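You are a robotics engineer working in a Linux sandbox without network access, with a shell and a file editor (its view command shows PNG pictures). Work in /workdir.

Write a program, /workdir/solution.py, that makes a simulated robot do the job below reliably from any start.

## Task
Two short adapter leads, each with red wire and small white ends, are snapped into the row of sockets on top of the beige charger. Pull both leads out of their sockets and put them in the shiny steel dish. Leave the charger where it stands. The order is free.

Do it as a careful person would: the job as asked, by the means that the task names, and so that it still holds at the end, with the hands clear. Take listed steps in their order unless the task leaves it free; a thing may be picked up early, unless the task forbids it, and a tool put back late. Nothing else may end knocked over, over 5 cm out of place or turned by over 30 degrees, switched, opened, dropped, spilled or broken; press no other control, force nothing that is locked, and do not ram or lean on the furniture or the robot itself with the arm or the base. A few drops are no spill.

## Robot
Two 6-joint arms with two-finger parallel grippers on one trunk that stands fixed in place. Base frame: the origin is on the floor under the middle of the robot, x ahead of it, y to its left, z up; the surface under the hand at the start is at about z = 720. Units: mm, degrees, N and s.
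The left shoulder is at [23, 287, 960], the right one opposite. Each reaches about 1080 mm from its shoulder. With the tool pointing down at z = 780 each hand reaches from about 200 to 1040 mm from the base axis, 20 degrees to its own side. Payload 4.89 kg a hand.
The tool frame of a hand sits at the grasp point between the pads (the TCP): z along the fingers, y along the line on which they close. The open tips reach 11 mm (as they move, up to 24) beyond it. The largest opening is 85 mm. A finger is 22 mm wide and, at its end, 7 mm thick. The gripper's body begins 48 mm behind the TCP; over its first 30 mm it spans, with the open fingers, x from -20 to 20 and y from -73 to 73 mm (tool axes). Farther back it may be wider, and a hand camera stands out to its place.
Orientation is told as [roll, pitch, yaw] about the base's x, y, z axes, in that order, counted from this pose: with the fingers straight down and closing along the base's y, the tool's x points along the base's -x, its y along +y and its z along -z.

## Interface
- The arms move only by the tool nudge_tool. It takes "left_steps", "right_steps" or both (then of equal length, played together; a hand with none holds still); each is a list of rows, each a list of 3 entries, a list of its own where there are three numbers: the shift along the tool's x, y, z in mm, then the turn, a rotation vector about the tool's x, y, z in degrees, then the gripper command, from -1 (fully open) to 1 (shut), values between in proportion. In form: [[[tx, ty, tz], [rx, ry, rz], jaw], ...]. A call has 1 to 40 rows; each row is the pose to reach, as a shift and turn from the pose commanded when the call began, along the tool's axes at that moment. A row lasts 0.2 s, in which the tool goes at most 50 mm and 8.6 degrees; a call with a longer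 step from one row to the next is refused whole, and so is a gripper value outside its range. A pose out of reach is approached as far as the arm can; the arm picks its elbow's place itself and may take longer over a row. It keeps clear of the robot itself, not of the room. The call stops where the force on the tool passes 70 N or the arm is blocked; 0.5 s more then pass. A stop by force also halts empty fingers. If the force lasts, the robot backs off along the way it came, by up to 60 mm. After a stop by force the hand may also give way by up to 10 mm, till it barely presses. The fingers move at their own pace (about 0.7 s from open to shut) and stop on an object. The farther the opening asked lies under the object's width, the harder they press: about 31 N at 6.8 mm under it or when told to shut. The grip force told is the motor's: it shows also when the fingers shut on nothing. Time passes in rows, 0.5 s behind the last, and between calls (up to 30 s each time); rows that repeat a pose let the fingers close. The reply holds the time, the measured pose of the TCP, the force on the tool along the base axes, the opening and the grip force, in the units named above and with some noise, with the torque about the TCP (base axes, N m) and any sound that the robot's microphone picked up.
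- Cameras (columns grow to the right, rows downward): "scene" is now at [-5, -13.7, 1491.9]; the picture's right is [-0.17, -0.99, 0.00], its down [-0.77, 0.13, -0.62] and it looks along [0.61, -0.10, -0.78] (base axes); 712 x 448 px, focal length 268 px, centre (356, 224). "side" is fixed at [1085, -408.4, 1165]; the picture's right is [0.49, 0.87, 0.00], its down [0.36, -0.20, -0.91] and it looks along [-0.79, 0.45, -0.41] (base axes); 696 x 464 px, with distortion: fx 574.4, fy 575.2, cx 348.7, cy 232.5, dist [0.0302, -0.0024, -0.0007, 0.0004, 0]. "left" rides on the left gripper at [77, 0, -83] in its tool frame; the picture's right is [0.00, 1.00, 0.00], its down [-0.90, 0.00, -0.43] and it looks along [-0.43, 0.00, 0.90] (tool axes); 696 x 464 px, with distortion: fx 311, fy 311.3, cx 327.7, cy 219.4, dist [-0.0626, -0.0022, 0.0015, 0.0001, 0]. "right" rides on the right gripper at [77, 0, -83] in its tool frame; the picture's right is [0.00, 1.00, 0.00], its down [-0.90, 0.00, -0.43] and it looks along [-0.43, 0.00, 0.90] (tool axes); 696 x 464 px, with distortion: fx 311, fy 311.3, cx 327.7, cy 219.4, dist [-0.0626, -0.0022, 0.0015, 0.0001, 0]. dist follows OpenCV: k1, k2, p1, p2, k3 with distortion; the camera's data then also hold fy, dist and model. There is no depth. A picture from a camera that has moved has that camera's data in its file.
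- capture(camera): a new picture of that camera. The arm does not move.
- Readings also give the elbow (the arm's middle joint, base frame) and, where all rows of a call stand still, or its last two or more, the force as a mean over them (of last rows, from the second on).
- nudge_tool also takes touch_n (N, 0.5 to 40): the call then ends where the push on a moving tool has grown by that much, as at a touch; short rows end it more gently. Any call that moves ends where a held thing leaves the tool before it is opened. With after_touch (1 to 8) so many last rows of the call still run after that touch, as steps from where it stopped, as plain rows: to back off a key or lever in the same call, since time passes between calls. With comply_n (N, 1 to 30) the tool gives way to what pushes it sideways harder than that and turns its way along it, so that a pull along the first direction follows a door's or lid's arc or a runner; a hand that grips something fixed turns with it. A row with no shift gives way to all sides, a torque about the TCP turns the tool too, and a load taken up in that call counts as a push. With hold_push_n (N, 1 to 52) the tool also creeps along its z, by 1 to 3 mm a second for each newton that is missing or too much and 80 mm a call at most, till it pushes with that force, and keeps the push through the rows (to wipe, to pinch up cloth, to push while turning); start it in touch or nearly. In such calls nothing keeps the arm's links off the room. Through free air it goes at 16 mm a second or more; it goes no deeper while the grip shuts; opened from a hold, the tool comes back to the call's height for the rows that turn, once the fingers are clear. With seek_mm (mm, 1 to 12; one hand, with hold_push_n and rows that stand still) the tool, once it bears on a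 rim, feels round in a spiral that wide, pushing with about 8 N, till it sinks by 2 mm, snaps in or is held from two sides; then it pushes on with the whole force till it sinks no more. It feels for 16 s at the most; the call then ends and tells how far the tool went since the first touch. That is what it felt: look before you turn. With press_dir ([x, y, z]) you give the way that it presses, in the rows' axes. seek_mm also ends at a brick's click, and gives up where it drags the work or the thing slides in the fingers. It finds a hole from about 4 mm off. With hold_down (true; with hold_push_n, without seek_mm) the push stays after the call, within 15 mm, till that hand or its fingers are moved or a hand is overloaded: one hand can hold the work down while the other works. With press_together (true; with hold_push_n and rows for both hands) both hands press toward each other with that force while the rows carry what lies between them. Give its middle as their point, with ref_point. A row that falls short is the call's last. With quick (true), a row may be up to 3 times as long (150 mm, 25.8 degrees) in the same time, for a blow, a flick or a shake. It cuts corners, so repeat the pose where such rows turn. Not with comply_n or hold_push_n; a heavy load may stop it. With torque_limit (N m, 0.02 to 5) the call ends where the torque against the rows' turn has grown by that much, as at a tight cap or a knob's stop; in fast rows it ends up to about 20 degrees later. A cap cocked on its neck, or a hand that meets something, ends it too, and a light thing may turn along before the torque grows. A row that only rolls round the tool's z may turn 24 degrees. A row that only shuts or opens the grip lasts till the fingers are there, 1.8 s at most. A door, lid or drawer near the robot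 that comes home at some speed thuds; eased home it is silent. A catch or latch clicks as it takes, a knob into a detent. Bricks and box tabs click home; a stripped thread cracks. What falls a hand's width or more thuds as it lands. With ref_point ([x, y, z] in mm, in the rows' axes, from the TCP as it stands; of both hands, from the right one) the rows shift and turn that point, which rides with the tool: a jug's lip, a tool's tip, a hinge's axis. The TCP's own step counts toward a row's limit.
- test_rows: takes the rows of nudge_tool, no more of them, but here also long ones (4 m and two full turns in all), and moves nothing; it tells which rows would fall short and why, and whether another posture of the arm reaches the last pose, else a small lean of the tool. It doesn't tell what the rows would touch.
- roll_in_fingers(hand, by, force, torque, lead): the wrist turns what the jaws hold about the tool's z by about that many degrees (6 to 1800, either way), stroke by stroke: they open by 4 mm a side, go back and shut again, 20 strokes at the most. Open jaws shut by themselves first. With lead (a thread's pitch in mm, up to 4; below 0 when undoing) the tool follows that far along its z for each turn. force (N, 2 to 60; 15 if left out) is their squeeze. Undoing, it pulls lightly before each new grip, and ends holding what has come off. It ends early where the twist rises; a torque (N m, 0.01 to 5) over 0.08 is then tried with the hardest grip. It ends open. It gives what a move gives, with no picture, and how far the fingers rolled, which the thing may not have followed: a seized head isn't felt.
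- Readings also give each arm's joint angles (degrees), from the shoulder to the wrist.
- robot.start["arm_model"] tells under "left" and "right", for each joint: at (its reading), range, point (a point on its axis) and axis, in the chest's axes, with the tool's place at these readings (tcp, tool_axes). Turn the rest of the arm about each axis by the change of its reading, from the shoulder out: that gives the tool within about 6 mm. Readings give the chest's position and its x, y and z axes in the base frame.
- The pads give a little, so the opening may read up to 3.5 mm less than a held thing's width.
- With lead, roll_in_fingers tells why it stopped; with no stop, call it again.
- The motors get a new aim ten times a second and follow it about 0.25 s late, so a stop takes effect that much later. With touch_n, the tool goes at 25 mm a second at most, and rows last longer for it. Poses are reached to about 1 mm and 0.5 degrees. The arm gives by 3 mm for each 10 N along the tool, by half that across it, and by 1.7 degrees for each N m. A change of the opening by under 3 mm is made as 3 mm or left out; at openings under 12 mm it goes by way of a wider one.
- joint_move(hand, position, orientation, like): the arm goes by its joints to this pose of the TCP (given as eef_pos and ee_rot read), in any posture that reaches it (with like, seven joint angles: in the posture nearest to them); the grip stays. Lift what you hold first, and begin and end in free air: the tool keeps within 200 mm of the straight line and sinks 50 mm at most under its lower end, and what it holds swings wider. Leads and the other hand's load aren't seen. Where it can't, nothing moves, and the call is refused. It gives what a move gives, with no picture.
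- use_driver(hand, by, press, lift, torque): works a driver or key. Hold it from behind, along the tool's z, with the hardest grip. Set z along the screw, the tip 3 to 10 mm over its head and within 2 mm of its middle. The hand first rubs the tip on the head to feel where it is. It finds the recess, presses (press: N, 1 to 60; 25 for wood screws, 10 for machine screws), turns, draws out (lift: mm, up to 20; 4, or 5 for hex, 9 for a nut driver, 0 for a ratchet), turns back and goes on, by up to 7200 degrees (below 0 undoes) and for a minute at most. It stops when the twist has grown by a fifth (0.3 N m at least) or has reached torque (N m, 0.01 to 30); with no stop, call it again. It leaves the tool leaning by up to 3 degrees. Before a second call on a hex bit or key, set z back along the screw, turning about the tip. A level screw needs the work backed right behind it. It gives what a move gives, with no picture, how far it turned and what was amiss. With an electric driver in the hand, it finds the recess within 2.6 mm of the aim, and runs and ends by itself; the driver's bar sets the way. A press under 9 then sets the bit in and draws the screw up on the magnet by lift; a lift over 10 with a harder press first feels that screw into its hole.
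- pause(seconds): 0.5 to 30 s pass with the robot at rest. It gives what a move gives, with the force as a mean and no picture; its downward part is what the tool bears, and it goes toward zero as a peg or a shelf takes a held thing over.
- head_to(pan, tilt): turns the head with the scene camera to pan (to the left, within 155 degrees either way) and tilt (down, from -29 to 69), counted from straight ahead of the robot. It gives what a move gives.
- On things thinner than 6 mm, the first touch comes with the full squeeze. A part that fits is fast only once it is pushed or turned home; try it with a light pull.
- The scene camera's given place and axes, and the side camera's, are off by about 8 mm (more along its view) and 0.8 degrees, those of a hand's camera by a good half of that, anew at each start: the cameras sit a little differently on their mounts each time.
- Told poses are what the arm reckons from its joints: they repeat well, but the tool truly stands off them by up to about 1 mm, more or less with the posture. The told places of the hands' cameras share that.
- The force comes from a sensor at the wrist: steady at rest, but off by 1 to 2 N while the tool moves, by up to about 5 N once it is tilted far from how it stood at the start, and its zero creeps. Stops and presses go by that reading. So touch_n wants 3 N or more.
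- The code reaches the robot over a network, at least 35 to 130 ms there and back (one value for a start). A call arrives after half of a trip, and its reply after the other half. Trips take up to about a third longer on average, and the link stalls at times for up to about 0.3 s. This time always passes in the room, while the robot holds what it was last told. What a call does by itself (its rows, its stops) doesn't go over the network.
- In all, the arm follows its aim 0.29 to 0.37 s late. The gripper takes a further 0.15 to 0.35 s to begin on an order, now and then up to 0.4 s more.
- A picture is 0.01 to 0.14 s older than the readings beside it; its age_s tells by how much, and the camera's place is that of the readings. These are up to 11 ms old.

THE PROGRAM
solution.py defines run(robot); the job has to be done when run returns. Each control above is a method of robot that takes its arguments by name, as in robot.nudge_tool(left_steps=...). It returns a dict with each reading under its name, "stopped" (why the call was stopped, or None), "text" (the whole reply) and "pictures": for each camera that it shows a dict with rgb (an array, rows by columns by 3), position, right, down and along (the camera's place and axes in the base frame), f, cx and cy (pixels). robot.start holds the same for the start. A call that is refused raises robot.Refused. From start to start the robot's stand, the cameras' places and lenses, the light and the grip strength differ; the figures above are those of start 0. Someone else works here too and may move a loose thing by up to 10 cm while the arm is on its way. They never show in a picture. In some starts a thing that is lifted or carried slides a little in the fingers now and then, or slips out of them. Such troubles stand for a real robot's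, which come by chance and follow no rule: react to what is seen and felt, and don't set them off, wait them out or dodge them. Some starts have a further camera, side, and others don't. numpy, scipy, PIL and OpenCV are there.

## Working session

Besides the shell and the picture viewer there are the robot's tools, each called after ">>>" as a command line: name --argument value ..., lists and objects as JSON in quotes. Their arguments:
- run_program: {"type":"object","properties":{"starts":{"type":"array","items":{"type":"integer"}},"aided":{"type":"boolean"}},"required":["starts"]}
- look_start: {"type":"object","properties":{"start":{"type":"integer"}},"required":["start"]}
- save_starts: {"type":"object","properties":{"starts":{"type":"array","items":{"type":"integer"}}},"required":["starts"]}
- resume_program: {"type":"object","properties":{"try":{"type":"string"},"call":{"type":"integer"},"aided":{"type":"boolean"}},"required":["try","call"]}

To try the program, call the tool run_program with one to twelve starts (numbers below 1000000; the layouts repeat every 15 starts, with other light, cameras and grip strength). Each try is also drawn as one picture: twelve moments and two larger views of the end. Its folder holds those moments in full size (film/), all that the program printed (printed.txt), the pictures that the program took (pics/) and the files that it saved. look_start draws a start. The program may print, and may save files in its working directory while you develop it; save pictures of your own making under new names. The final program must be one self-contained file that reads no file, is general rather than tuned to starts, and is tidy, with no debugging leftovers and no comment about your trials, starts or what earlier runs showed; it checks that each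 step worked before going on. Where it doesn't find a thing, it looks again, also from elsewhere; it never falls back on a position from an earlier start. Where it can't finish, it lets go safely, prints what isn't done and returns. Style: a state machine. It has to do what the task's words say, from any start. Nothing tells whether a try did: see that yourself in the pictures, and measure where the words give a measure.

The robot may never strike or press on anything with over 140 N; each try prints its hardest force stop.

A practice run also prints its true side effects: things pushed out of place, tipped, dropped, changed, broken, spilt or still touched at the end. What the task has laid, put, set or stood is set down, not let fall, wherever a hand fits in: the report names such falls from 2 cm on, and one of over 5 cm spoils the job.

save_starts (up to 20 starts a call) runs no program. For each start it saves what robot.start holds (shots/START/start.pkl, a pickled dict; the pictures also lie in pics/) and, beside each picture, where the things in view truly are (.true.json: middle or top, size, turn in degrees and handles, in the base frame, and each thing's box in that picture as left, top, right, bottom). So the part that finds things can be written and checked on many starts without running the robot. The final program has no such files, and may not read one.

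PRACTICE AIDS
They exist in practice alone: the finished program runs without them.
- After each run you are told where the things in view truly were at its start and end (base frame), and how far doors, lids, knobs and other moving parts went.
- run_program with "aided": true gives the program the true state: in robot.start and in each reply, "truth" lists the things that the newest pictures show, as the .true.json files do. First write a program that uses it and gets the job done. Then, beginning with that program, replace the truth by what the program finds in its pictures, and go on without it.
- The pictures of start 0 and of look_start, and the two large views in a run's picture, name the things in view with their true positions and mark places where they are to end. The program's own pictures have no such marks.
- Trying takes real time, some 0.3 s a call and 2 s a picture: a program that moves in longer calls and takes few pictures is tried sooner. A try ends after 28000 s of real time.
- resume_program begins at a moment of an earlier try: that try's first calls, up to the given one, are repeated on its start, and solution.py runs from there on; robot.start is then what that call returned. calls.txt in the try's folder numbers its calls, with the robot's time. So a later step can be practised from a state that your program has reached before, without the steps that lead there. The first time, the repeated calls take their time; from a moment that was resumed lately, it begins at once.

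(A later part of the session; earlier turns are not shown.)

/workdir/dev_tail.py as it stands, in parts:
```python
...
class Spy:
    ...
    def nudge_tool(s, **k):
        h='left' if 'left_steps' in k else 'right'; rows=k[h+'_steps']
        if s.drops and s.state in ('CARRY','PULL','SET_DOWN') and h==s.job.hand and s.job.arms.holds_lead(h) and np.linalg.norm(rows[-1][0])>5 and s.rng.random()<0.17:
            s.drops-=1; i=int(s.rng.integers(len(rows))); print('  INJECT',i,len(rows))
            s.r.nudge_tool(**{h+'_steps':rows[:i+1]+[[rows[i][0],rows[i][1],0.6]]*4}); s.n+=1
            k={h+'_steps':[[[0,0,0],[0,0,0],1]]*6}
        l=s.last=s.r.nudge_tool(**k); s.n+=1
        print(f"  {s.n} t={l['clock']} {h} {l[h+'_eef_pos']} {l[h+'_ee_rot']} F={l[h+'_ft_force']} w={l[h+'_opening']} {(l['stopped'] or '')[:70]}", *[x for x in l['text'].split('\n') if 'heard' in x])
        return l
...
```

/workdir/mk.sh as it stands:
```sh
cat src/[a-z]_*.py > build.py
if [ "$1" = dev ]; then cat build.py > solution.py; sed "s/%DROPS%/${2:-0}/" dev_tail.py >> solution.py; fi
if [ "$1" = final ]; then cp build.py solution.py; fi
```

View /workdir/runs/011_start9/film.png

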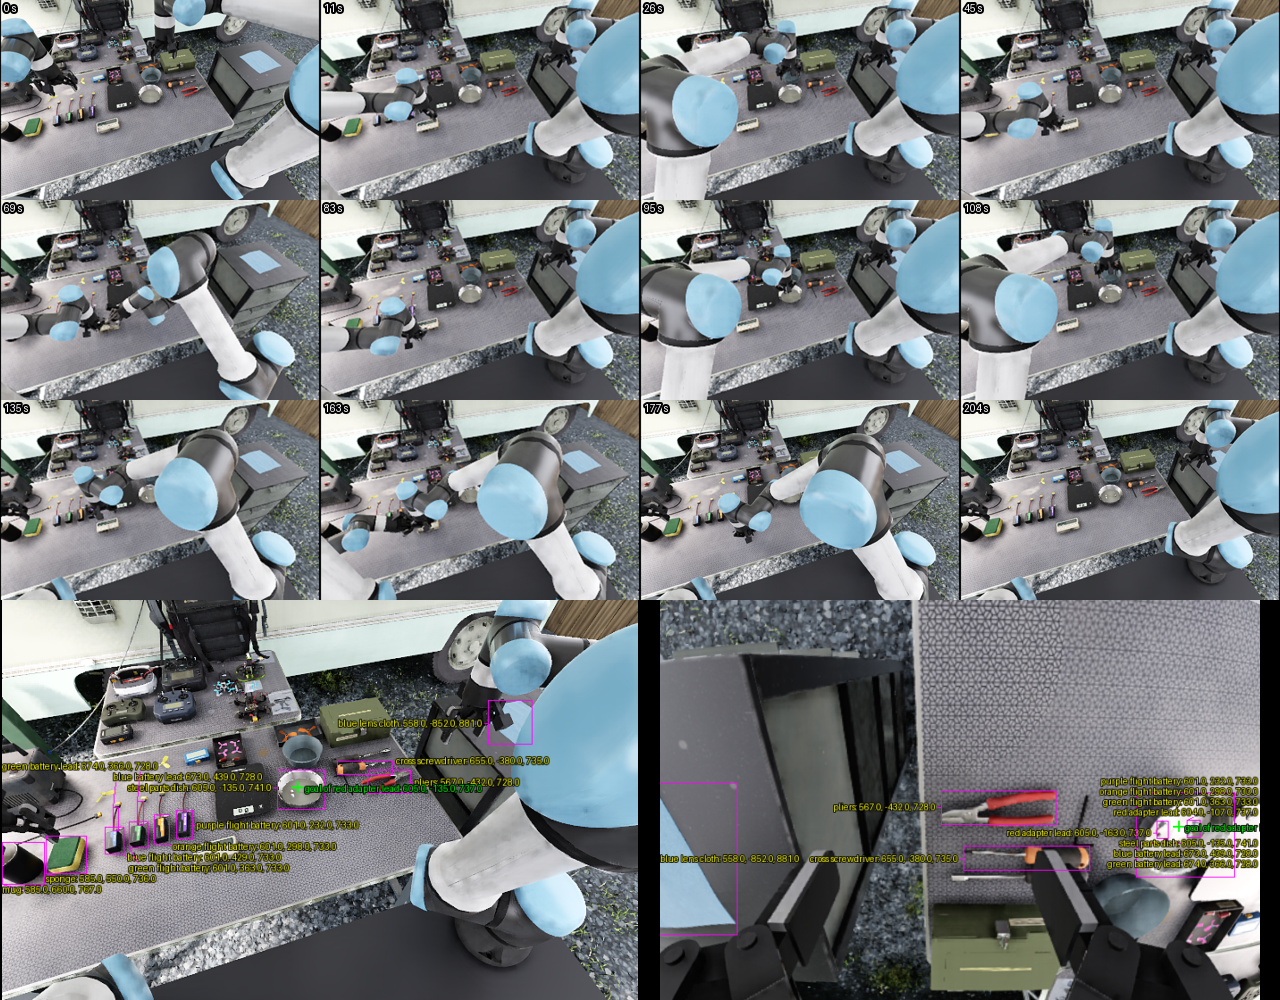

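>>> run_program --starts '[3,5,8]' --aided true

```text
start 3: the program ran to its end; ended at 217 s after 111 calls; force stops 0; side effects: none; picture: runs/012_start3/film.png
truly, at the start (base frame, mm): red adapter lead middle [396.0, 39.0, 758.0], turned -90.0 degrees; steel parts dish middle [555.0, -235.0, 741.0], turned -90.0 degrees; red adapter lead middle [396.0, 97.0, 756.0], turned -90.0 degrees; grey wash bowl middle [713.0, -285.0, 747.0], turned -90.0 degrees; orange flight battery middle [551.0, 198.0, 733.0], turned 1.0 degrees; purple flight battery middle [551.0, 132.0, 733.0], turned -4.0 degrees; kitchen scale tare button middle [531.0, -101.0, 739.0], slid to -0.0 (shut 0.0, open 2.0); green flight battery middle [551.0, 262.0, 733.0], turned -2.0 degrees; six-port charger charge key middle [435.0, 92.0, 746.0], slid to -0.0 (shut 0.0, open 2.0); six-port charger store key middle [435.0, 72.0, 746.0], slid to -0.0 (shut 0.0, open 2.0); hex key middle [550.0, -380.0, 722.0], turned 0.0 degrees; orange battery lead middle [631.0, 206.0, 728.0]; purple battery lead middle [631.0, 133.0, 728.0]; six-port charger port two middle [405.0, 77.0, 746.0], slid to -0.0 (shut 0.0, open 0.0); green battery lead middle [624.0, 266.0, 728.0]; kitchen scale middle [620.0, -50.0, 729.0], turned -93.0 degrees
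truly, at the end (base frame, mm): red adapter lead middle [554.0, -263.0, 737.0], turned -179.0 degrees; steel parts dish middle [555.0, -235.0, 741.0], turned -90.0 degrees; red adapter lead middle [555.0, -208.0, 737.0], turned -5.0 degrees; pliers middle [517.0, -532.0, 728.0], turned -85.0 degrees; sponge middle [535.0, 450.0, 736.0]; mug middle [535.0, 560.0, 767.0], turned 30.0 degrees; blue flight battery middle [551.0, 328.0, 733.0], turned 3.0 degrees; cross screwdriver middle [605.0, -480.0, 735.0], turned -92.0 degrees; hex key middle [550.0, -380.0, 722.0], turned 0.0 degrees; green flight battery middle [551.0, 262.0, 733.0], turned -2.0 degrees; water bottle middle [535.0, 680.0, 826.0], turned -90.0 degrees; nut driver middle [650.0, -485.0, 735.0], turned -87.0 degrees; battery box catch middle [727.0, -515.0, 799.0], turned to 0.0 degrees (shut 0.0, open 90.0); blue battery lead middle [623.0, 338.0, 728.0]; power supply plug middle [662.0, 391.0, 724.0], turned -164.0 degrees; orange flight battery middle [551.0, 198.0, 733.0], turned 1.0 degrees
truly, parts that move: kitchen scale tare button slides from 0 (shut) to 2 (open) mm: -0 at the start, -0 to -0 on the way, -0 at the end; six-port charger charge key slides from 0 (shut) to 2 (open) mm: -0 at the start, -0 to -0 on the way, -0 at the end; six-port charger store key slides from 0 (shut) to 2 (open) mm: -0 at the start, -0 to -0 on the way, -0 at the end; six-port charger port two slides from 0 (shut) to 0 (open) mm: -0 at the start, -0 to -0 on the way, -0 at the end; battery box catch turns from 0 (shut) to 90 (open) degrees: 0 at the start, 0 to 0 on the way, 0 at the end; six-port charger port three slides from 0 (shut) to 0 (open) mm: -0 at the start, -0 to -0 on the way, -0 at the end;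 six-port charger port five slides from 0 (shut) to 0 (open) mm: -0 at the start, -0 to -0 on the way, -0 at the end; six-port charger port six slides from 0 (shut) to 0 (open) mm: -0 at the start, -0 to -0 on the way, -0 at the end
SURV INSP COUN INSP STRA HOLD PULL CARR SET_ COUN INSP STRA HOLD PULL CARR SET_ COUN BACK 217.2
Both leads lie in the steel dish.

start 5: the program ran to its end; ended at 222 s after 118 calls; force stops 0; side effects: none; picture: runs/012_start5/film.png
truly, at the start (base frame, mm): red adapter lead middle [446.0, 89.0, 758.0], turned -90.0 degrees; steel parts dish middle [605.0, -185.0, 741.0], turned -90.0 degrees; red adapter lead middle [446.0, 147.0, 756.0], turned -90.0 degrees; orange flight battery middle [601.0, 248.0, 733.0], turned 1.0 degrees; grey wash bowl middle [763.0, -235.0, 747.0], turned -90.0 degrees; green flight battery middle [601.0, 312.0, 733.0], turned -2.0 degrees; purple flight battery middle [601.0, 182.0, 733.0], turned -4.0 degrees; kitchen scale tare button middle [581.0, -51.0, 739.0], slid to -0.0 (shut 0.0, open 2.0); six-port charger charge key middle [485.0, 142.0, 746.0], slid to -0.0 (shut 0.0, open 2.0); six-port charger store key middle [485.0, 122.0, 746.0], slid to -0.0 (shut 0.0, open 2.0); blue flight battery middle [601.0, 378.0, 733.0], turned 3.0 degrees; six-port charger port two middle [455.0, 127.0, 746.0], slid to -0.0 (shut 0.0, open 0.0); six-port charger port three middle [455.0, 109.0, 746.0], slid to -0.0 (shut 0.0, open 0.0); orange battery lead middle [681.0, 256.0, 728.0]; kitchen scale middle [670.0, 0.0, 729.0], turned -93.0 degrees; hex key middle [600.0, -330.0, 722.0], turned 0.0 degrees
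truly, at the end (base frame, mm): red adapter lead middle [624.0, -200.0, 737.0], turned -179.0 degrees; steel parts dish middle [605.0, -185.0, 741.0], turned -90.0 degrees; red adapter lead middle [594.0, -178.0, 738.0], turned -12.0 degrees; pliers middle [567.0, -482.0, 728.0], turned -85.0 degrees; sponge middle [585.0, 500.0, 736.0]; blue flight battery middle [601.0, 378.0, 733.0], turned 3.0 degrees; mug middle [585.0, 610.0, 767.0], turned 30.0 degrees; green flight battery middle [601.0, 312.0, 733.0], turned -2.0 degrees; lid middle [585.0, 730.0, 930.0], turned -90.0 degrees; cross screwdriver middle [655.0, -430.0, 735.0], turned -92.0 degrees; orange flight battery middle [601.0, 248.0, 733.0], turned 1.0 degrees; hex key middle [600.0, -330.0, 722.0], turned 0.0 degrees; blue battery lead middle [673.0, 388.0, 728.0]; nut driver middle [700.0, -435.0, 735.0], turned -87.0 degrees; green battery lead middle [674.0, 316.0, 728.0]; battery box catch middle [777.0, -465.0, 799.0], turned to 0.0 degrees (shut 0.0, open 90.0)
truly, parts that move: kitchen scale tare button slides from 0 (shut) to 2 (open) mm: -0 at the start, -0 to -0 on the way, -0 at the end; six-port charger charge key slides from 0 (shut) to 2 (open) mm: -0 at the start, -0 to -0 on the way, -0 at the end; six-port charger store key slides from 0 (shut) to 2 (open) mm: -0 at the start, -0 to -0 on the way, -0 at the end; six-port charger port two slides from 0 (shut) to 0 (open) mm: -0 at the start, -0 to -0 on the way, -0 at the end; six-port charger port three slides from 0 (shut) to 0 (open) mm: -0 at the start, -0 to -0 on the way, -0 at the end; six-port charger port five slides from 0 (shut) to 0 (open) mm: -0 at the start, -0 to -0 on the way, -0 at the end; six-port charger port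 six slides from 0 (shut) to 0 (open) mm: -0 at the start, -0 to -0 on the way, -0 at the end; six-port charger power inlet slides from 0 (shut) to 0 (open) mm: -0 at the start, -0 to -0 on the way, -0 at the end
SURV INSP COUN INSP STRA HOLD PULL CARR SEAR PICK CARR COUN INSP STRA HOLD PULL CARR SET_ COUN BACK 222.0
Both leads lie in the steel dish.

start 8: the program ran to its end; ended at 248 s after 129 calls; force stops 0; side effects: none; picture: runs/012_start8/film.png
truly, at the start (base frame, mm): red adapter lead middle [446.0, 89.0, 758.0], turned -90.0 degrees; steel parts dish middle [605.0, -185.0, 741.0], turned -90.0 degrees; red adapter lead middle [446.0, 147.0, 756.0], turned -90.0 degrees; kitchen scale tare button middle [581.0, -51.0, 739.0], slid to -0.0 (shut 0.0, open 2.0); hex key middle [600.0, -330.0, 722.0], turned 0.0 degrees; green flight battery middle [601.0, 312.0, 733.0], turned -2.0 degrees; green battery lead middle [674.0, 316.0, 728.0]; blue flight battery middle [601.0, 378.0, 733.0], turned 3.0 degrees; orange flight battery middle [601.0, 248.0, 733.0], turned 1.0 degrees; orange battery lead middle [681.0, 256.0, 728.0]; blue battery lead middle [673.0, 388.0, 728.0]; green battery plug middle [737.0, 308.0, 724.0], turned -105.0 degrees; blue battery plug middle [737.0, 386.0, 724.0], turned -100.0 degrees; purple flight battery middle [601.0, 182.0, 733.0], turned -4.0 degrees; orange battery plug middle [744.0, 251.0, 724.0], turned -102.0 degrees; purple battery lead middle [681.0, 183.0, 728.0]
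truly, at the end (base frame, mm): red adapter lead middle [614.0, -204.0, 737.0], turned -147.0 degrees; steel parts dish middle [605.0, -185.0, 741.0], turned -90.0 degrees; red adapter lead middle [604.0, -158.0, 737.0], turned -5.0 degrees; pliers middle [567.0, -482.0, 728.0], turned -85.0 degrees; sponge middle [585.0, 500.0, 736.0]; blue flight battery middle [601.0, 378.0, 733.0], turned 3.0 degrees; mug middle [585.0, 610.0, 767.0], turned 30.0 degrees; green flight battery middle [601.0, 312.0, 733.0], turned -2.0 degrees; cross screwdriver middle [655.0, -430.0, 735.0], turned -92.0 degrees; orange flight battery middle [601.0, 248.0, 733.0], turned 1.0 degrees; hex key middle [600.0, -330.0, 722.0], turned 0.0 degrees; blue battery lead middle [673.0, 388.0, 728.0]; nut driver middle [700.0, -435.0, 735.0], turned -87.0 degrees; six-port charger port one middle [455.0, 145.0, 746.0], slid to -0.0 (shut 0.0, open 0.0); green battery lead middle [674.0, 316.0, 728.0]; battery box catch middle [777.0, -465.0, 799.0], turned to 0.0 degrees (shut 0.0, open 90.0)
truly, parts that move: kitchen scale tare button slides from 0 (shut) to 2 (open) mm: -0 at the start, -0 to -0 on the way, -0 at the end; six-port charger charge key slides from 0 (shut) to 2 (open) mm: -0 at the start, -0 to -0 on the way, -0 at the end; six-port charger port three slides from 0 (shut) to 0 (open) mm: -0 at the start, -0 to -0 on the way, -0 at the end; six-port charger port two slides from 0 (shut) to 0 (open) mm: -0 at the start, -0 to -0 on the way, -0 at the end; six-port charger port five slides from 0 (shut) to 0 (open) mm: -0 at the start, -0 to -0 on the way, -0 at the end; six-port charger port six slides from 0 (shut) to 0 (open) mm: -0 at the start, -0 to -0 on the way, -0 at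 the end; six-port charger power inlet slides from 0 (shut) to 0 (open) mm: -0 at the start, -0 to -0 on the way, -0 at the end; six-port charger store key slides from 0 (shut) to 2 (open) mm: -0 at the start, -0 to -0 on the way, -0 at the end
SURV INSP COUN INSP STRA HOLD PULL CARR SET_ COUN INSP STRA HOLD PULL CARR SEAR PICK CARR SET_ COUN BACK 248.3
Both leads lie in the steel dish.
```

```bash
cd /workdir && cat > show.py <<'E'
import sys,re
# show.py run first_state_index last_state_index
t=open(f'runs/{sys.argv[1]}/out.txt').read().split('STATE ')[1:]
a,b=int(sys.argv[2]),int(sys.argv[3])
for i,s in list(enumerate(t))[a:b+1]:
    s=re.sub(r"\('(steel|beige)'[^)]*\),? ?",'',s); s=s.replace("'red a', ",'').replace('.0,',',').replace('.0]',']').replace('the force on the tool changed by as much','TOUCH').replace('stopped in row','row')
    print(i,s,end='')
E
python show.py 012_start5 7 11; python show.py 012_start8 14 18
```

```text
7 CARRY left charger [471.3, 101, 0.2] dish [ 605.5 -184.5] plugged [-9] cand None
  CAP 43 scene [([446, 89, 758], -90, 0), ([400, 147, 752], -90, 0), ]
  44 t=83.8 left [397.9, 11.8, 767.6] [0.2, 0.1, -0.2] F=[-0.2, 1, 0.1] w=6.7 
  45 t=86.0 left [461, -131.7, 768.2] [0, 0.2, 0.3] F=[-0.2, 0.8, 0.2] w=0.0 row 9 (left hand): the held thing left the tool; the comman
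The lead slipped out of the fingers.
  46 t=88.5 left [460.8, -132.1, 768.3] [0, 0.2, 0.3] F=[-0.1, 0.9, 0.2] w=22.1 
8 SEARCH left charger [471.3, 101, 0.2] dish [ 605.5 -184.5] plugged [-9] cand None
  47 t=90.0 left [460.6, -131.7, 869.7] [0, 0.2, 0.3] F=[-0.2, 0.2, -0.7] w=22.1 
  48 t=91.8 left [486.4, -131.2, 870.3] [0, 0.3, 0.2] F=[-0.4, 0.5, -0.1] w=84.8 
  CAP 49 left [([446, 89, 758], -90, 0), ([418, -40, 724], -45, 88), ]
9 PICK_UP left charger [471.3, 101, 0.2] dish [ 605.5 -184.5] plugged [-9] cand [421.24295775 -47.10140845]
  50 t=94.0 left [422.2, -47.3, 824.8] [-0.1, -0.3, -0.3] F=[0.1, -0.3, 0] w=84.8 
  CAP 51 left [([446, 89, 758], -90, 0), ([418, -40, 724], -45, 88), ]
  52 t=95.5 left [486.1, -45.6, 824.4] [0, 0.2, 0.2] F=[-0.4, 0.6, 0.1] w=84.8 
  CAP 53 left [([446, 89, 758], -90, 0), ([418, -40, 724], -45, 88), ]
  54 t=98.0 left [409.9, -39.7, 815.3] [0.1, -0.1, -38.1] F=[0.4, 0.2, -0.2] w=21.8 
  55 t=99.9 left [410, -39.7, 815.2] [0.1, -0.1, -38] F=[0.3, 0.4, -0.2] w=21.8 
  56 t=104.8 left [409.2, -38.6, 756.2] [0.1, -0.1, -38] F=[-0.2, 0.1, 0.7] w=21.8 
  57 t=108.2 left [409.3, -38.4, 744.4] [0, -0.1, -38] F=[0.1, 0.6, 1.3] w=21.8 row 15 (left hand): the force on the tool changed by as muc
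  58 t=109.3 left [409.3, -38.5, 745.4] [0.1, -0.1, -38] F=[0.1, 0.4, 0.2] w=21.8 
  59 t=111.6 left [409.3, -38.5, 745.4] [0.1, -0.1, -38] F=[0.3, 0.6, 0.1] w=4.8 
  60 t=113.1 left [409.4, -39.6, 768.4] [0.1, -0.1, -38] F=[-0.2, 0.4, -0.2] w=4.8 
10 CARRY left charger [471.3, 101, 0.2] dish [ 605.5 -184.5] plugged [-9] cand [421.24295775 -47.10140845]
  CAP 61 scene [([446, 89, 758], -90, 0), ([420, -40, 747], -29, 91), ]
  62 t=116.2 left [483.5, -184.4, 768] [0.1, 0, 0.3] F=[-0.3, 1, 0.2] w=4.8 
  63 t=117.9 left [482.4, -184, 793.7] [0.2, 0, 0.3] F=[0, 0.3, -0.4] w=4.8 
  64 t=120.0 left [590.2, -184.5, 793.7] [-0.1, 0, -0.1] F=[-0.3, 0.2, 0.5] w=0.0 row 7 (left hand): the held thing left the tool; the comman
The lead slipped out of the fingers.
  65 t=122.2 left [590.1, -184.5, 793.7] [-0.1, 0, -0.1] F=[-0.2, 0.2, 0.2] w=22.1 
11 COUNT left charger [471.3, 101, 0.2] dish [ 605.5 -184.5] plugged [-9] cand [421.24295775 -47.10140845]
  66 t=123.5 left [590.2, -184.5, 844.5] [0, 0, -0.1] F=[0, 0.6, -0.3] w=22.1 
  67 t=125.5 left [626, -184.3, 845.7] [0, 0.1, -0.2] F=[-0.2, 0.5, 0.2] w=84.8 
  CAP 68 left [([446, 89, 758], -90, 0), ([594, -178, 738], -12, 88)]
1 in the dish, 1 still plugged in.
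14 CARRY right charger [469.9, 98.9, -0] dish [ 605.5 -187.5] plugged [] cand None
  CAP 97 scene [([401, 87, 751], -87, 1), ([604, -158, 737], -5, 84), ]
  98 t=191.6 right [395.8, 10.2, 768] [0.1, 0, 0] F=[-0.4, 0.7, 0.2] w=6.7 
  99 t=193.3 right [436.2, -80.8, 768.1] [0.3, 0, 0.1] F=[-0.1, 0, 0.7] w=0.0 row 6 (right hand): the held thing left the tool; the comma
The lead slipped out of the fingers.
  100 t=195.7 right [436.2, -81.2, 768.1] [0.3, 0, 0.1] F=[-0.3, 0.8, 0.7] w=21.8 
15 SEARCH right charger [469.9, 98.9, -0] dish [ 605.5 -187.5] plugged [] cand None
  101 t=197.3 right [436.4, -81.1, 869.8] [0.3, 0, 0.1] F=[-0.1, 0.1, -0.6] w=21.8 
  102 t=199.2 right [461.7, -80.6, 870] [0.3, 0.1, 0.1] F=[-0.4, -0.6, 0] w=85.1 
  CAP 103 right [([412, -25, 723], -176, 86), ([604, -158, 737], -5, 84), ]
16 PICK_UP right charger [469.9, 98.9, -0] dish [ 605.5 -187.5] plugged [] cand [414.74207921 -32.80742574]
  104 t=201.3 right [413.7, -32.8, 824.7] [-0.4, -0.1, 0.1] F=[0.1, -0.3, 0.8] w=85.1 
  CAP 105 right [([412, -25, 723], -176, 86), ([604, -158, 737], -5, 84), ]
  106 t=202.9 right [480.7, -33, 824.8] [0.3, 0.2, -0.4] F=[-0.7, 0.6, 0.7] w=85.1 
  CAP 107 right [([412, -25, 723], -176, 86), ([604, -158, 737], -5, 84), ]
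  108 t=205.2 right [399.8, -27.9, 815.5] [0.1, -0.1, -32] F=[0.3, 0.1, -0.1] w=21.8 
  109 t=207.2 right [400, -27.9, 815.5] [0, -0.1, -31.9] F=[0.7, -0.1, 0] w=21.8 
  110 t=212.2 right [400.8, -27.9, 755.4] [0, -0.1, -31.9] F=[0, -0.2, 0.7] w=21.8 
  111 t=215.8 right [400.7, -28.1, 743.9] [0, -0.1, -31.9] F=[-0.2, -0.5, 1.2] w=21.8 row 15 (right hand): the force on the tool changed by as mu
  112 t=217.0 right [400.8, -28.2, 744.9] [0, -0.1, -31.9] F=[-0.3, -0.1, 0.6] w=21.8 
  113 t=219.6 right [400.8, -28.2, 745] [0, -0.1, -31.9] F=[-0.2, -0.7, 0.6] w=4.8 
  114 t=221.2 right [400, -27.7, 767.9] [0, -0.1, -31.9] F=[-0.6, -0.3, -0.3] w=4.8 
17 CARRY right charger [469.9, 98.9, -0] dish [ 605.5 -187.5] plugged [] cand [414.74207921 -32.80742574]
  CAP 115 scene [([411, -26, 746], 132, 92), ([604, -158, 737], -5, 84), ]
  116 t=224.3 right [482.8, -187.2, 768.3] [0, 0.1, 0] F=[-0.4, 0.5, -0.4] w=4.8 
  117 t=226.1 right [482.5, -187.6, 794] [0, 0.1, -0.1] F=[-0.7, 0.1, -0.3] w=4.8 
  118 t=228.3 right [590.6, -187.4, 794.2] [-0.2, -0.2, 0] F=[-1.1, 0.2, 0] w=4.8 
18 SET_DOWN right charger [469.9, 98.9, -0] dish [ 605.5 -187.5] plugged [] cand [414.74207921 -32.80742574]
  CAP 119 right [([599, -180, 772], 168, 91), ([604, -158, 737], -5, 84)]
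  120 t=230.3 right [605.4, -211.4, 794.3] [-0.2, -0.2, -0.1] F=[-0.3, 0.1, 0.5] w=4.8 
  121 t=232.2 right [605.8, -211.4, 767.8] [-0.2, -0.2, 0] F=[-0.7, -0.2, 0.6] w=4.8 
  122 t=235.5 right [606.2, -211.3, 758.8] [-0.2, -0.2, 0] F=[0.1, 0.6, 1] w=4.8 row 14 (right hand): the force on the tool changed by as mu
  123 t=238.1 right [606.2, -211.3, 758.8] [-0.2, -0.2, 0] F=[0, 0.5, 0.2] w=25.9 
  124 t=239.9 right [605.6, -211.1, 798.9] [-0.2, -0.2, 0] F=[-0.7, -0.3, -0.2] w=25.9 
```

```bash
cd /workdir && sed -i 's/s.rng.random()<0.17/s.rng.random()<0.28/' dev_tail.py && sh mk.sh dev 5
```

```text
(no output)
```

>>> run_program --starts '[0,2,4,6,7]' --aided true

```text
start 0: the program ran to its end; ended at 867 s after 513 calls; force stops 0; side effects: six charger was pushed out of place; six charger was to be left alone; red adapter lead was let fall 4 cm into its place; picture: runs/013_start0/film.png
truly, at the start (base frame, mm): red adapter lead middle [396.0, 39.0, 758.0], turned -90.0 degrees; steel parts dish middle [555.0, -235.0, 741.0], turned -90.0 degrees; red adapter lead middle [396.0, 97.0, 756.0], turned -90.0 degrees; grey wash bowl middle [713.0, -285.0, 747.0], turned -90.0 degrees; purple flight battery middle [551.0, 132.0, 733.0], turned -4.0 degrees; orange flight battery middle [551.0, 198.0, 733.0], turned 1.0 degrees; six-port charger charge key middle [435.0, 92.0, 746.0], slid to -0.0 (shut 0.0, open 2.0); six-port charger store key middle [435.0, 72.0, 746.0], slid to -0.0 (shut 0.0, open 2.0); purple battery lead middle [631.0, 133.0, 728.0]; green flight battery middle [551.0, 262.0, 733.0], turned -2.0 degrees; orange battery lead middle [631.0, 206.0, 728.0]; six-port charger port two middle [405.0, 77.0, 746.0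], slid to -0.0 (shut 0.0, open 0.0); six-port charger port three middle [405.0, 59.0, 746.0], slid to -0.0 (shut 0.0, open 0.0); green battery lead middle [624.0, 266.0, 728.0]; beige six-port charger middle [420.0, 50.0, 733.0], turned -90.0 degrees; six-port charger port five middle [405.0, 23.0, 746.0], slid to -0.0 (shut 0.0, open 0.0)
truly, at the end (base frame, mm): red adapter lead middle [537.0, -213.0, 737.0], turned -134.0 degrees; steel parts dish middle [567.0, -235.0, 741.0], turned -98.0 degrees; red adapter lead middle [280.0, 74.0, 728.0], turned -120.0 degrees; lid middle [535.0, 680.0, 930.0], turned -90.0 degrees; pliers middle [517.0, -532.0, 728.0], turned -85.0 degrees; sponge middle [535.0, 450.0, 736.0]; mug middle [535.0, 560.0, 767.0], turned 30.0 degrees; blue flight battery middle [551.0, 328.0, 733.0], turned 3.0 degrees; cross screwdriver middle [586.0, -477.0, 735.0], turned -113.0 degrees; hex key middle [550.0, -380.0, 722.0], turned 0.0 degrees; nut driver middle [645.0, -486.0, 735.0], turned -93.0 degrees; water bottle middle [535.0, 680.0, 826.0], turned -90.0 degrees; green flight battery middle [551.0, 262.0, 733.0], turned -2.0 degrees; battery box catch middle [727.0, -515.0, 799.0], turned to 0.0 degrees (shut 0.0, open 90.0); blue battery lead middle [623.0, 338.0, 728.0]; power supply plug middle [662.0, 391.0, 724.0], turned -164.0 degrees
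truly, parts that move: six-port charger charge key slides from 0 (shut) to 2 (open) mm: -0 at the start, -0 to -0 on the way, -0 at the end; six-port charger store key slides from 0 (shut) to 2 (open) mm: -0 at the start, -0 to -0 on the way, -0 at the end; six-port charger port two slides from 0 (shut) to 0 (open) mm: -0 at the start, -0 to -0 on the way, -0 at the end; six-port charger port three slides from 0 (shut) to 0 (open) mm: -0 at the start, -0 to -0 on the way, -0 at the end; six-port charger port five slides from 0 (shut) to 0 (open) mm: -0 at the start, -0 to -0 on the way, -0 at the end; six-port charger port six slides from 0 (shut) to 0 (open) mm: -0 at the start, -0 to -0 on the way, -0 at the end; six-port charger power inlet slides from 0 (shut) to 0 (open) mm: -0 at the start, -0 to -0 on the way, -0 at the end; kitchen scale tare button slides from 0 (shut) to 2 (open) mm: -0 at the start, -0 to -0 on the way, -0 at the end
SURV INSP COUN INSP STRA HOLD PULL SEAR PICK SEAR COUN INSP STRA HOLD PULL CARR SEAR PICK SEAR PICK CARR SEAR PICK SEAR PICK SEAR PICK SEAR PICK SEAR PICK SEAR PICK SEAR PICK SEAR PICK SEAR PICK SEAR PICK SEAR PICK SEAR PICK SEAR PICK SEAR PICK CARR SET_ COUN SEAR COUN SEAR PICK SEAR PICK SEAR PICK SEAR PICK SEAR PICK SEAR PICK SEAR PICK SEAR PICK SEAR PICK SEAR PICK SEAR PICK BACK 867.4
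Not done: not both leads were seen in the dish; 0 still plugged in.

start 2: the program ran to its end; ended at 344 s after 177 calls; force stops 0; side effects: none; picture: runs/013_start2/film.png
truly, at the start (base frame, mm): red adapter lead middle [446.0, 89.0, 758.0], turned -90.0 degrees; steel parts dish middle [605.0, -185.0, 741.0], turned -90.0 degrees; red adapter lead middle [446.0, 147.0, 756.0], turned -90.0 degrees; green flight battery middle [601.0, 312.0, 733.0], turned -2.0 degrees; orange flight battery middle [601.0, 248.0, 733.0], turned 1.0 degrees; blue flight battery middle [601.0, 378.0, 733.0], turned 3.0 degrees; purple flight battery middle [601.0, 182.0, 733.0], turned -4.0 degrees; green battery lead middle [674.0, 316.0, 728.0]; orange battery lead middle [681.0, 256.0, 728.0]; hex key middle [600.0, -330.0, 722.0], turned 0.0 degrees; grey wash bowl middle [763.0, -235.0, 747.0], turned -90.0 degrees; blue battery lead middle [673.0, 388.0, 728.0]; purple battery lead middle [681.0, 183.0, 728.0]; green battery plug middle [737.0, 308.0, 724.0], turned -105.0 degrees; battery box catch middle [777.0, -465.0, 799.0], turned to 0.0 degrees (shut 0.0, open 90.0); cross screwdriver middle [655.0, -430.0, 735.0], turned -92.0 degrees
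truly, at the end (base frame, mm): red adapter lead middle [613.0, -218.0, 738.0], turned -163.0 degrees; steel parts dish middle [605.0, -185.0, 741.0], turned -90.0 degrees; red adapter lead middle [604.0, -157.0, 737.0], turned -6.0 degrees; pliers middle [567.0, -482.0, 728.0], turned -85.0 degrees; sponge middle [585.0, 500.0, 736.0]; blue flight battery middle [601.0, 378.0, 733.0], turned 3.0 degrees; mug middle [585.0, 610.0, 767.0], turned 30.0 degrees; green flight battery middle [601.0, 312.0, 733.0], turned -2.0 degrees; cross screwdriver middle [655.0, -430.0, 735.0], turned -92.0 degrees; orange flight battery middle [601.0, 248.0, 733.0], turned 1.0 degrees; blue battery lead middle [673.0, 388.0, 728.0]; hex key middle [600.0, -330.0, 722.0], turned 0.0 degrees; nut driver middle [700.0, -435.0, 735.0], turned -87.0 degrees; green battery lead middle [674.0, 316.0, 728.0]; battery box catch middle [777.0, -465.0, 799.0], turned to 0.0 degrees (shut 0.0, open 90.0); power supply plug middle [712.0, 441.0, 724.0], turned -164.0 degrees
truly, parts that move: battery box catch turns from 0 (shut) to 90 (open) degrees: 0 at the start, 0 to 0 on the way, 0 at the end; six-port charger power inlet slides from 0 (shut) to 0 (open) mm: -0 at the start, -0 to -0 on the way, -0 at the end; kitchen scale tare button slides from 0 (shut) to 2 (open) mm: -0 at the start, -0 to -0 on the way, -0 at the end; six-port charger store key slides from 0 (shut) to 2 (open) mm: -0 at the start, -0 to -0 on the way, -0 at the end; six-port charger charge key slides from 0 (shut) to 2 (open) mm: -0 at the start, -0 to -0 on the way, -0 at the end; six-port charger port three slides from 0 (shut) to 0 (open) mm: -0 at the start, -0 to -0 on the way, -0 at the end; six-port charger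 port two slides from 0 (shut) to 0 (open) mm: -0 at the start, -0 to -0 on the way, -0 at the end; six-port charger port five slides from 0 (shut) to 0 (open) mm: -0 at the start, -0 to -0 on the way, -0 at the end
SURV INSP COUN INSP STRA HOLD PULL CARR SET_ COUN INSP STRA HOLD PULL SEAR PICK CARR SEAR PICK CARR SEAR PICK SEAR PICK CARR SET_ COUN BACK 344.0
Both leads lie in the steel dish.

start 4: the program ran to its end; ended at 321 s after 171 calls; force stops 0; side effects: red adapter lead was let fall 4 cm into its place; picture: runs/013_start4/film.png
truly, at the start (base frame, mm): red adapter lead middle [446.0, 139.0, 758.0], turned -90.0 degrees; steel parts dish middle [605.0, -135.0, 741.0], turned -90.0 degrees; red adapter lead middle [446.0, 197.0, 756.0], turned -90.0 degrees; green flight battery middle [601.0, 362.0, 733.0], turned -2.0 degrees; blue flight battery middle [601.0, 428.0, 733.0], turned 3.0 degrees; orange flight battery middle [601.0, 298.0, 733.0], turned 1.0 degrees; green battery lead middle [674.0, 366.0, 728.0]; blue battery lead middle [673.0, 438.0, 728.0]; orange battery lead middle [681.0, 306.0, 728.0]; purple flight battery middle [601.0, 232.0, 733.0], turned -4.0 degrees; sponge middle [585.0, 550.0, 736.0]; grey wash bowl middle [763.0, -185.0, 747.0], turned -90.0 degrees; green battery plug middle [737.0, 358.0, 724.0], turned -105.0 degrees; blue battery plug middle [737.0, 436.0, 724.0], turned -100.0 degrees; purple battery lead middle [681.0, 233.0, 728.0]; power supply plug middle [713.0, 491.0, 724.0], turned -164.0 degrees
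truly, at the end (base frame, mm): red adapter lead middle [615.0, -151.0, 737.0], turned -147.0 degrees; steel parts dish middle [605.0, -135.0, 741.0], turned -90.0 degrees; red adapter lead middle [618.0, -100.0, 738.0], turned 142.0 degrees; pliers middle [567.0, -432.0, 728.0], turned -85.0 degrees; blue flight battery middle [601.0, 428.0, 733.0], turned 3.0 degrees; green flight battery middle [601.0, 362.0, 733.0], turned -2.0 degrees; sponge middle [585.0, 550.0, 736.0]; orange flight battery middle [601.0, 298.0, 733.0], turned 1.0 degrees; mug middle [585.0, 660.0, 767.0], turned 30.0 degrees; blue battery lead middle [673.0, 438.0, 728.0]; purple flight battery middle [601.0, 232.0, 733.0], turned -4.0 degrees; blue lens cloth middle [558.0, -852.0, 881.0], its own corners [[457.0, -772.0, 882.0], [476.0, -948.0, 881.0], [653.0, -930.0, 882.0], [634.0, -754.0, 881.0]], 100% lying open; cross screwdriver middle [655.0, -380.0, 735.0], turned -92.0 degrees; green battery lead middle [674.0, 366.0, 728.0]; lid middle [585.0, 780.0, 930.0], turned -90.0 degrees; nut driver middle [700.0, -385.0, 735.0], turned -87.0 degrees
truly, parts that move: six-port charger store key slides from 0 (shut) to 2 (open) mm: -0 at the start, -0 to -0 on the way, -0 at the end; six-port charger port three slides from 0 (shut) to 0 (open) mm: -0 at the start, -0 to -0 on the way, -0 at the end; six-port charger port two slides from 0 (shut) to 0 (open) mm: -0 at the start, -0 to -0 on the way, -0 at the end; six-port charger port five slides from 0 (shut) to 0 (open) mm: -0 at the start, -0 to -0 on the way, -0 at the end; six-port charger port six slides from 0 (shut) to 0 (open) mm: -0 at the start, -0 to -0 on the way, -0 at the end; six-port charger power inlet slides from 0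 (shut) to 0 (open) mm: -0 at the start, -0 to -0 on the way, -0 at the end; kitchen scale tare button slides from 0 (shut) to 2 (open) mm: -0 at the start, -0 to -0 on the way, -0 at the end; six-port charger charge key slides from 0 (shut) to 2 (open) mm: -0 at the start, -0 to -0 on the way, -0 at the end
SURV INSP COUN INSP STRA HOLD PULL CARR SEAR PICK CARR SEAR PICK CARR COUN INSP STRA HOLD PULL CARR SEAR PICK CARR SEAR PICK CARR SET_ COUN BACK 320.6
Both leads lie in the steel dish.

start 6: the program ran to its end; ended at 268 s after 135 calls; force stops 0; side effects: red adapter lead was let fall 4 cm into its place; picture: runs/013_start6/film.png
truly, at the start (base frame, mm): red adapter lead middle [396.0, 39.0, 758.0], turned -90.0 degrees; steel parts dish middle [555.0, -235.0, 741.0], turned -90.0 degrees; red adapter lead middle [396.0, 97.0, 756.0], turned -90.0 degrees; purple flight battery middle [551.0, 132.0, 733.0], turned -4.0 degrees; orange flight battery middle [551.0, 198.0, 733.0], turned 1.0 degrees; six-port charger charge key middle [435.0, 92.0, 746.0], slid to -0.0 (shut 0.0, open 2.0); six-port charger store key middle [435.0, 72.0, 746.0], slid to -0.0 (shut 0.0, open 2.0); green flight battery middle [551.0, 262.0, 733.0], turned -2.0 degrees; purple battery lead middle [631.0, 133.0, 728.0]; orange battery lead middle [631.0, 206.0, 728.0]; battery box catch middle [727.0, -515.0, 799.0], turned to 0.0 degrees (shut 0.0, open 90.0); six-port charger port two middle [405.0, 77.0, 746.0], slid to -0.0 (shut 0.0, open 0.0); six-port charger port three middle [405.0, 59.0, 746.0], slid to -0.0 (shut 0.0, open 0.0); green battery lead middle [624.0, 266.0, 728.0]; grey wash bowl middle [713.0, -285.0, 747.0], turned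 -90.0 degrees; beige six-port charger middle [420.0, 50.0, 733.0], turned -90.0 degrees
truly, at the end (base frame, mm): red adapter lead middle [558.0, -246.0, 738.0], turned 22.0 degrees; steel parts dish middle [555.0, -235.0, 741.0], turned -90.0 degrees; red adapter lead middle [535.0, -202.0, 738.0], turned 129.0 degrees; pliers middle [517.0, -532.0, 728.0], turned -85.0 degrees; sponge middle [535.0, 450.0, 736.0]; mug middle [535.0, 560.0, 767.0], turned 30.0 degrees; blue flight battery middle [551.0, 328.0, 733.0], turned 3.0 degrees; cross screwdriver middle [605.0, -480.0, 735.0], turned -92.0 degrees; hex key middle [550.0, -380.0, 722.0], turned 0.0 degrees; green flight battery middle [551.0, 262.0, 733.0], turned -2.0 degrees; nut driver middle [650.0, -485.0, 735.0], turned -87.0 degrees; battery box catch middle [727.0, -515.0, 799.0], turned to 0.0 degrees (shut 0.0, open 90.0); blue battery lead middle [623.0, 338.0, 728.0]; power supply plug middle [662.0, 391.0, 724.0], turned -164.0 degrees; orange flight battery middle [551.0, 198.0, 733.0], turned 1.0 degrees; green battery lead middle [624.0, 266.0, 728.0]
truly, parts that move: six-port charger charge key slides from 0 (shut) to 2 (open) mm: -0 at the start, -0 to -0 on the way, -0 at the end; six-port charger store key slides from 0 (shut) to 2 (open) mm: -0 at the start, -0 to -0 on the way, -0 at the end; battery box catch turns from 0 (shut) to 90 (open) degrees: 0 at the start, 0 to 0 on the way, 0 at the end; six-port charger port two slides from 0 (shut) to 0 (open) mm: -0 at the start, -0 to -0 on the way, -0 at the end; six-port charger port three slides from 0 (shut) to 0 (open) mm: -0 at the start, -0 to -0 on the way, -0 at the end; six-port charger port five slides from 0 (shut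) to 0 (open) mm: -0 at the start, -0 to -0 on the way, -0 at the end; six-port charger port six slides from 0 (shut) to 0 (open) mm: -0 at the start, -0 to -0 on the way, -0 at the end; six-port charger power inlet slides from 0 (shut) to 0 (open) mm: -0 at the start, -0 to -0 on the way, -0 at the end
SURV INSP COUN INSP STRA HOLD PULL SEAR PICK CARR COUN INSP STRA HOLD PULL CARR SEAR PICK CARR SET_ COUN BACK 268.0
Both leads lie in the steel dish.

start 7: the program ran to its end; ended at 235 s after 122 calls; force stops 0; side effects: red adapter lead was let fall 3 cm into its place; picture: runs/013_start7/film.png
truly, at the start (base frame, mm): red adapter lead middle [446.0, 139.0, 758.0], turned -90.0 degrees; steel parts dish middle [605.0, -135.0, 741.0], turned -90.0 degrees; red adapter lead middle [446.0, 197.0, 756.0], turned -90.0 degrees; green battery lead middle [674.0, 366.0, 728.0]; green flight battery middle [601.0, 362.0, 733.0], turned -2.0 degrees; blue battery lead middle [673.0, 438.0, 728.0]; blue flight battery middle [601.0, 428.0, 733.0], turned 3.0 degrees; orange battery lead middle [681.0, 306.0, 728.0]; green battery plug middle [737.0, 358.0, 724.0], turned -105.0 degrees; orange flight battery middle [601.0, 298.0, 733.0], turned 1.0 degrees; blue battery plug middle [737.0, 436.0, 724.0], turned -100.0 degrees; orange battery plug middle [744.0, 301.0, 724.0], turned -102.0 degrees; power supply plug middle [713.0, 491.0, 724.0], turned -164.0 degrees; purple battery lead middle [681.0, 233.0, 728.0]; purple flight battery middle [601.0, 232.0, 733.0], turned -4.0 degrees; hex key middle [600.0, -280.0, 722.0], turned 0.0 degrees
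truly, at the end (base frame, mm): red adapter lead middle [634.0, -155.0, 738.0], turned -163.0 degrees; steel parts dish middle [605.0, -135.0, 741.0], turned -90.0 degrees; red adapter lead middle [574.0, -118.0, 737.0], turned -166.0 degrees; pliers middle [567.0, -432.0, 728.0], turned -85.0 degrees; blue flight battery middle [601.0, 428.0, 733.0], turned 3.0 degrees; green flight battery middle [601.0, 362.0, 733.0], turned -2.0 degrees; sponge middle [585.0, 550.0, 736.0]; orange flight battery middle [601.0, 298.0, 733.0], turned 1.0 degrees; mug middle [585.0, 660.0, 767.0], turned 30.0 degrees; blue battery lead middle [673.0, 438.0, 728.0]; purple flight battery middle [601.0, 232.0, 733.0], turned -4.0 degrees; blue lens cloth middle [558.0, -852.0, 881.0], its own corners [[457.0, -772.0, 882.0], [476.0, -948.0, 881.0], [653.0, -930.0, 882.0], [634.0, -754.0, 881.0]], 100% lying open; cross screwdriver middle [655.0, -380.0, 735.0], turned -92.0 degrees; green battery lead middle [674.0, 366.0, 728.0]; beige six-port charger middle [470.0, 150.0, 733.0], turned -90.0 degrees; nut driver middle [700.0, -385.0, 735.0], turned -87.0 degrees
truly, parts that move: six-port charger store key slides from 0 (shut) to 2 (open) mm: -0 at the start, -0 to -0 on the way, -0 at the end; six-port charger charge key slides from 0 (shut) to 2 (open) mm: -0 at the start, -0 to -0 on the way, -0 at the end; six-port charger port three slides from 0 (shut) to 0 (open) mm: -0 at the start, -0 to -0 on the way, -0 at the end; six-port charger port two slides from 0 (shut) to 0 (open) mm: -0 at the start, -0 to -0 on the way, -0 at the end; six-port charger port five slides from 0 (shut) to 0 (open) mm: -0 at the start, -0 to -0 on the way, -0 at the end; six-port charger port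 six slides from 0 (shut) to 0 (open) mm: -0 at the start, -0 to -0 on the way, -0 at the end; six-port charger power inlet slides from 0 (shut) to 0 (open) mm: -0 at the start, -0 to -0 on the way, -0 at the end; kitchen scale tare button slides from 0 (shut) to 2 (open) mm: -0 at the start, -0 to -0 on the way, -0 at the end
SURV INSP COUN INSP STRA HOLD PULL CARR SET_ COUN INSP STRA HOLD PULL CARR SEAR PICK CARR SET_ COUN BACK 234.7
Both leads lie in the steel dish.
```

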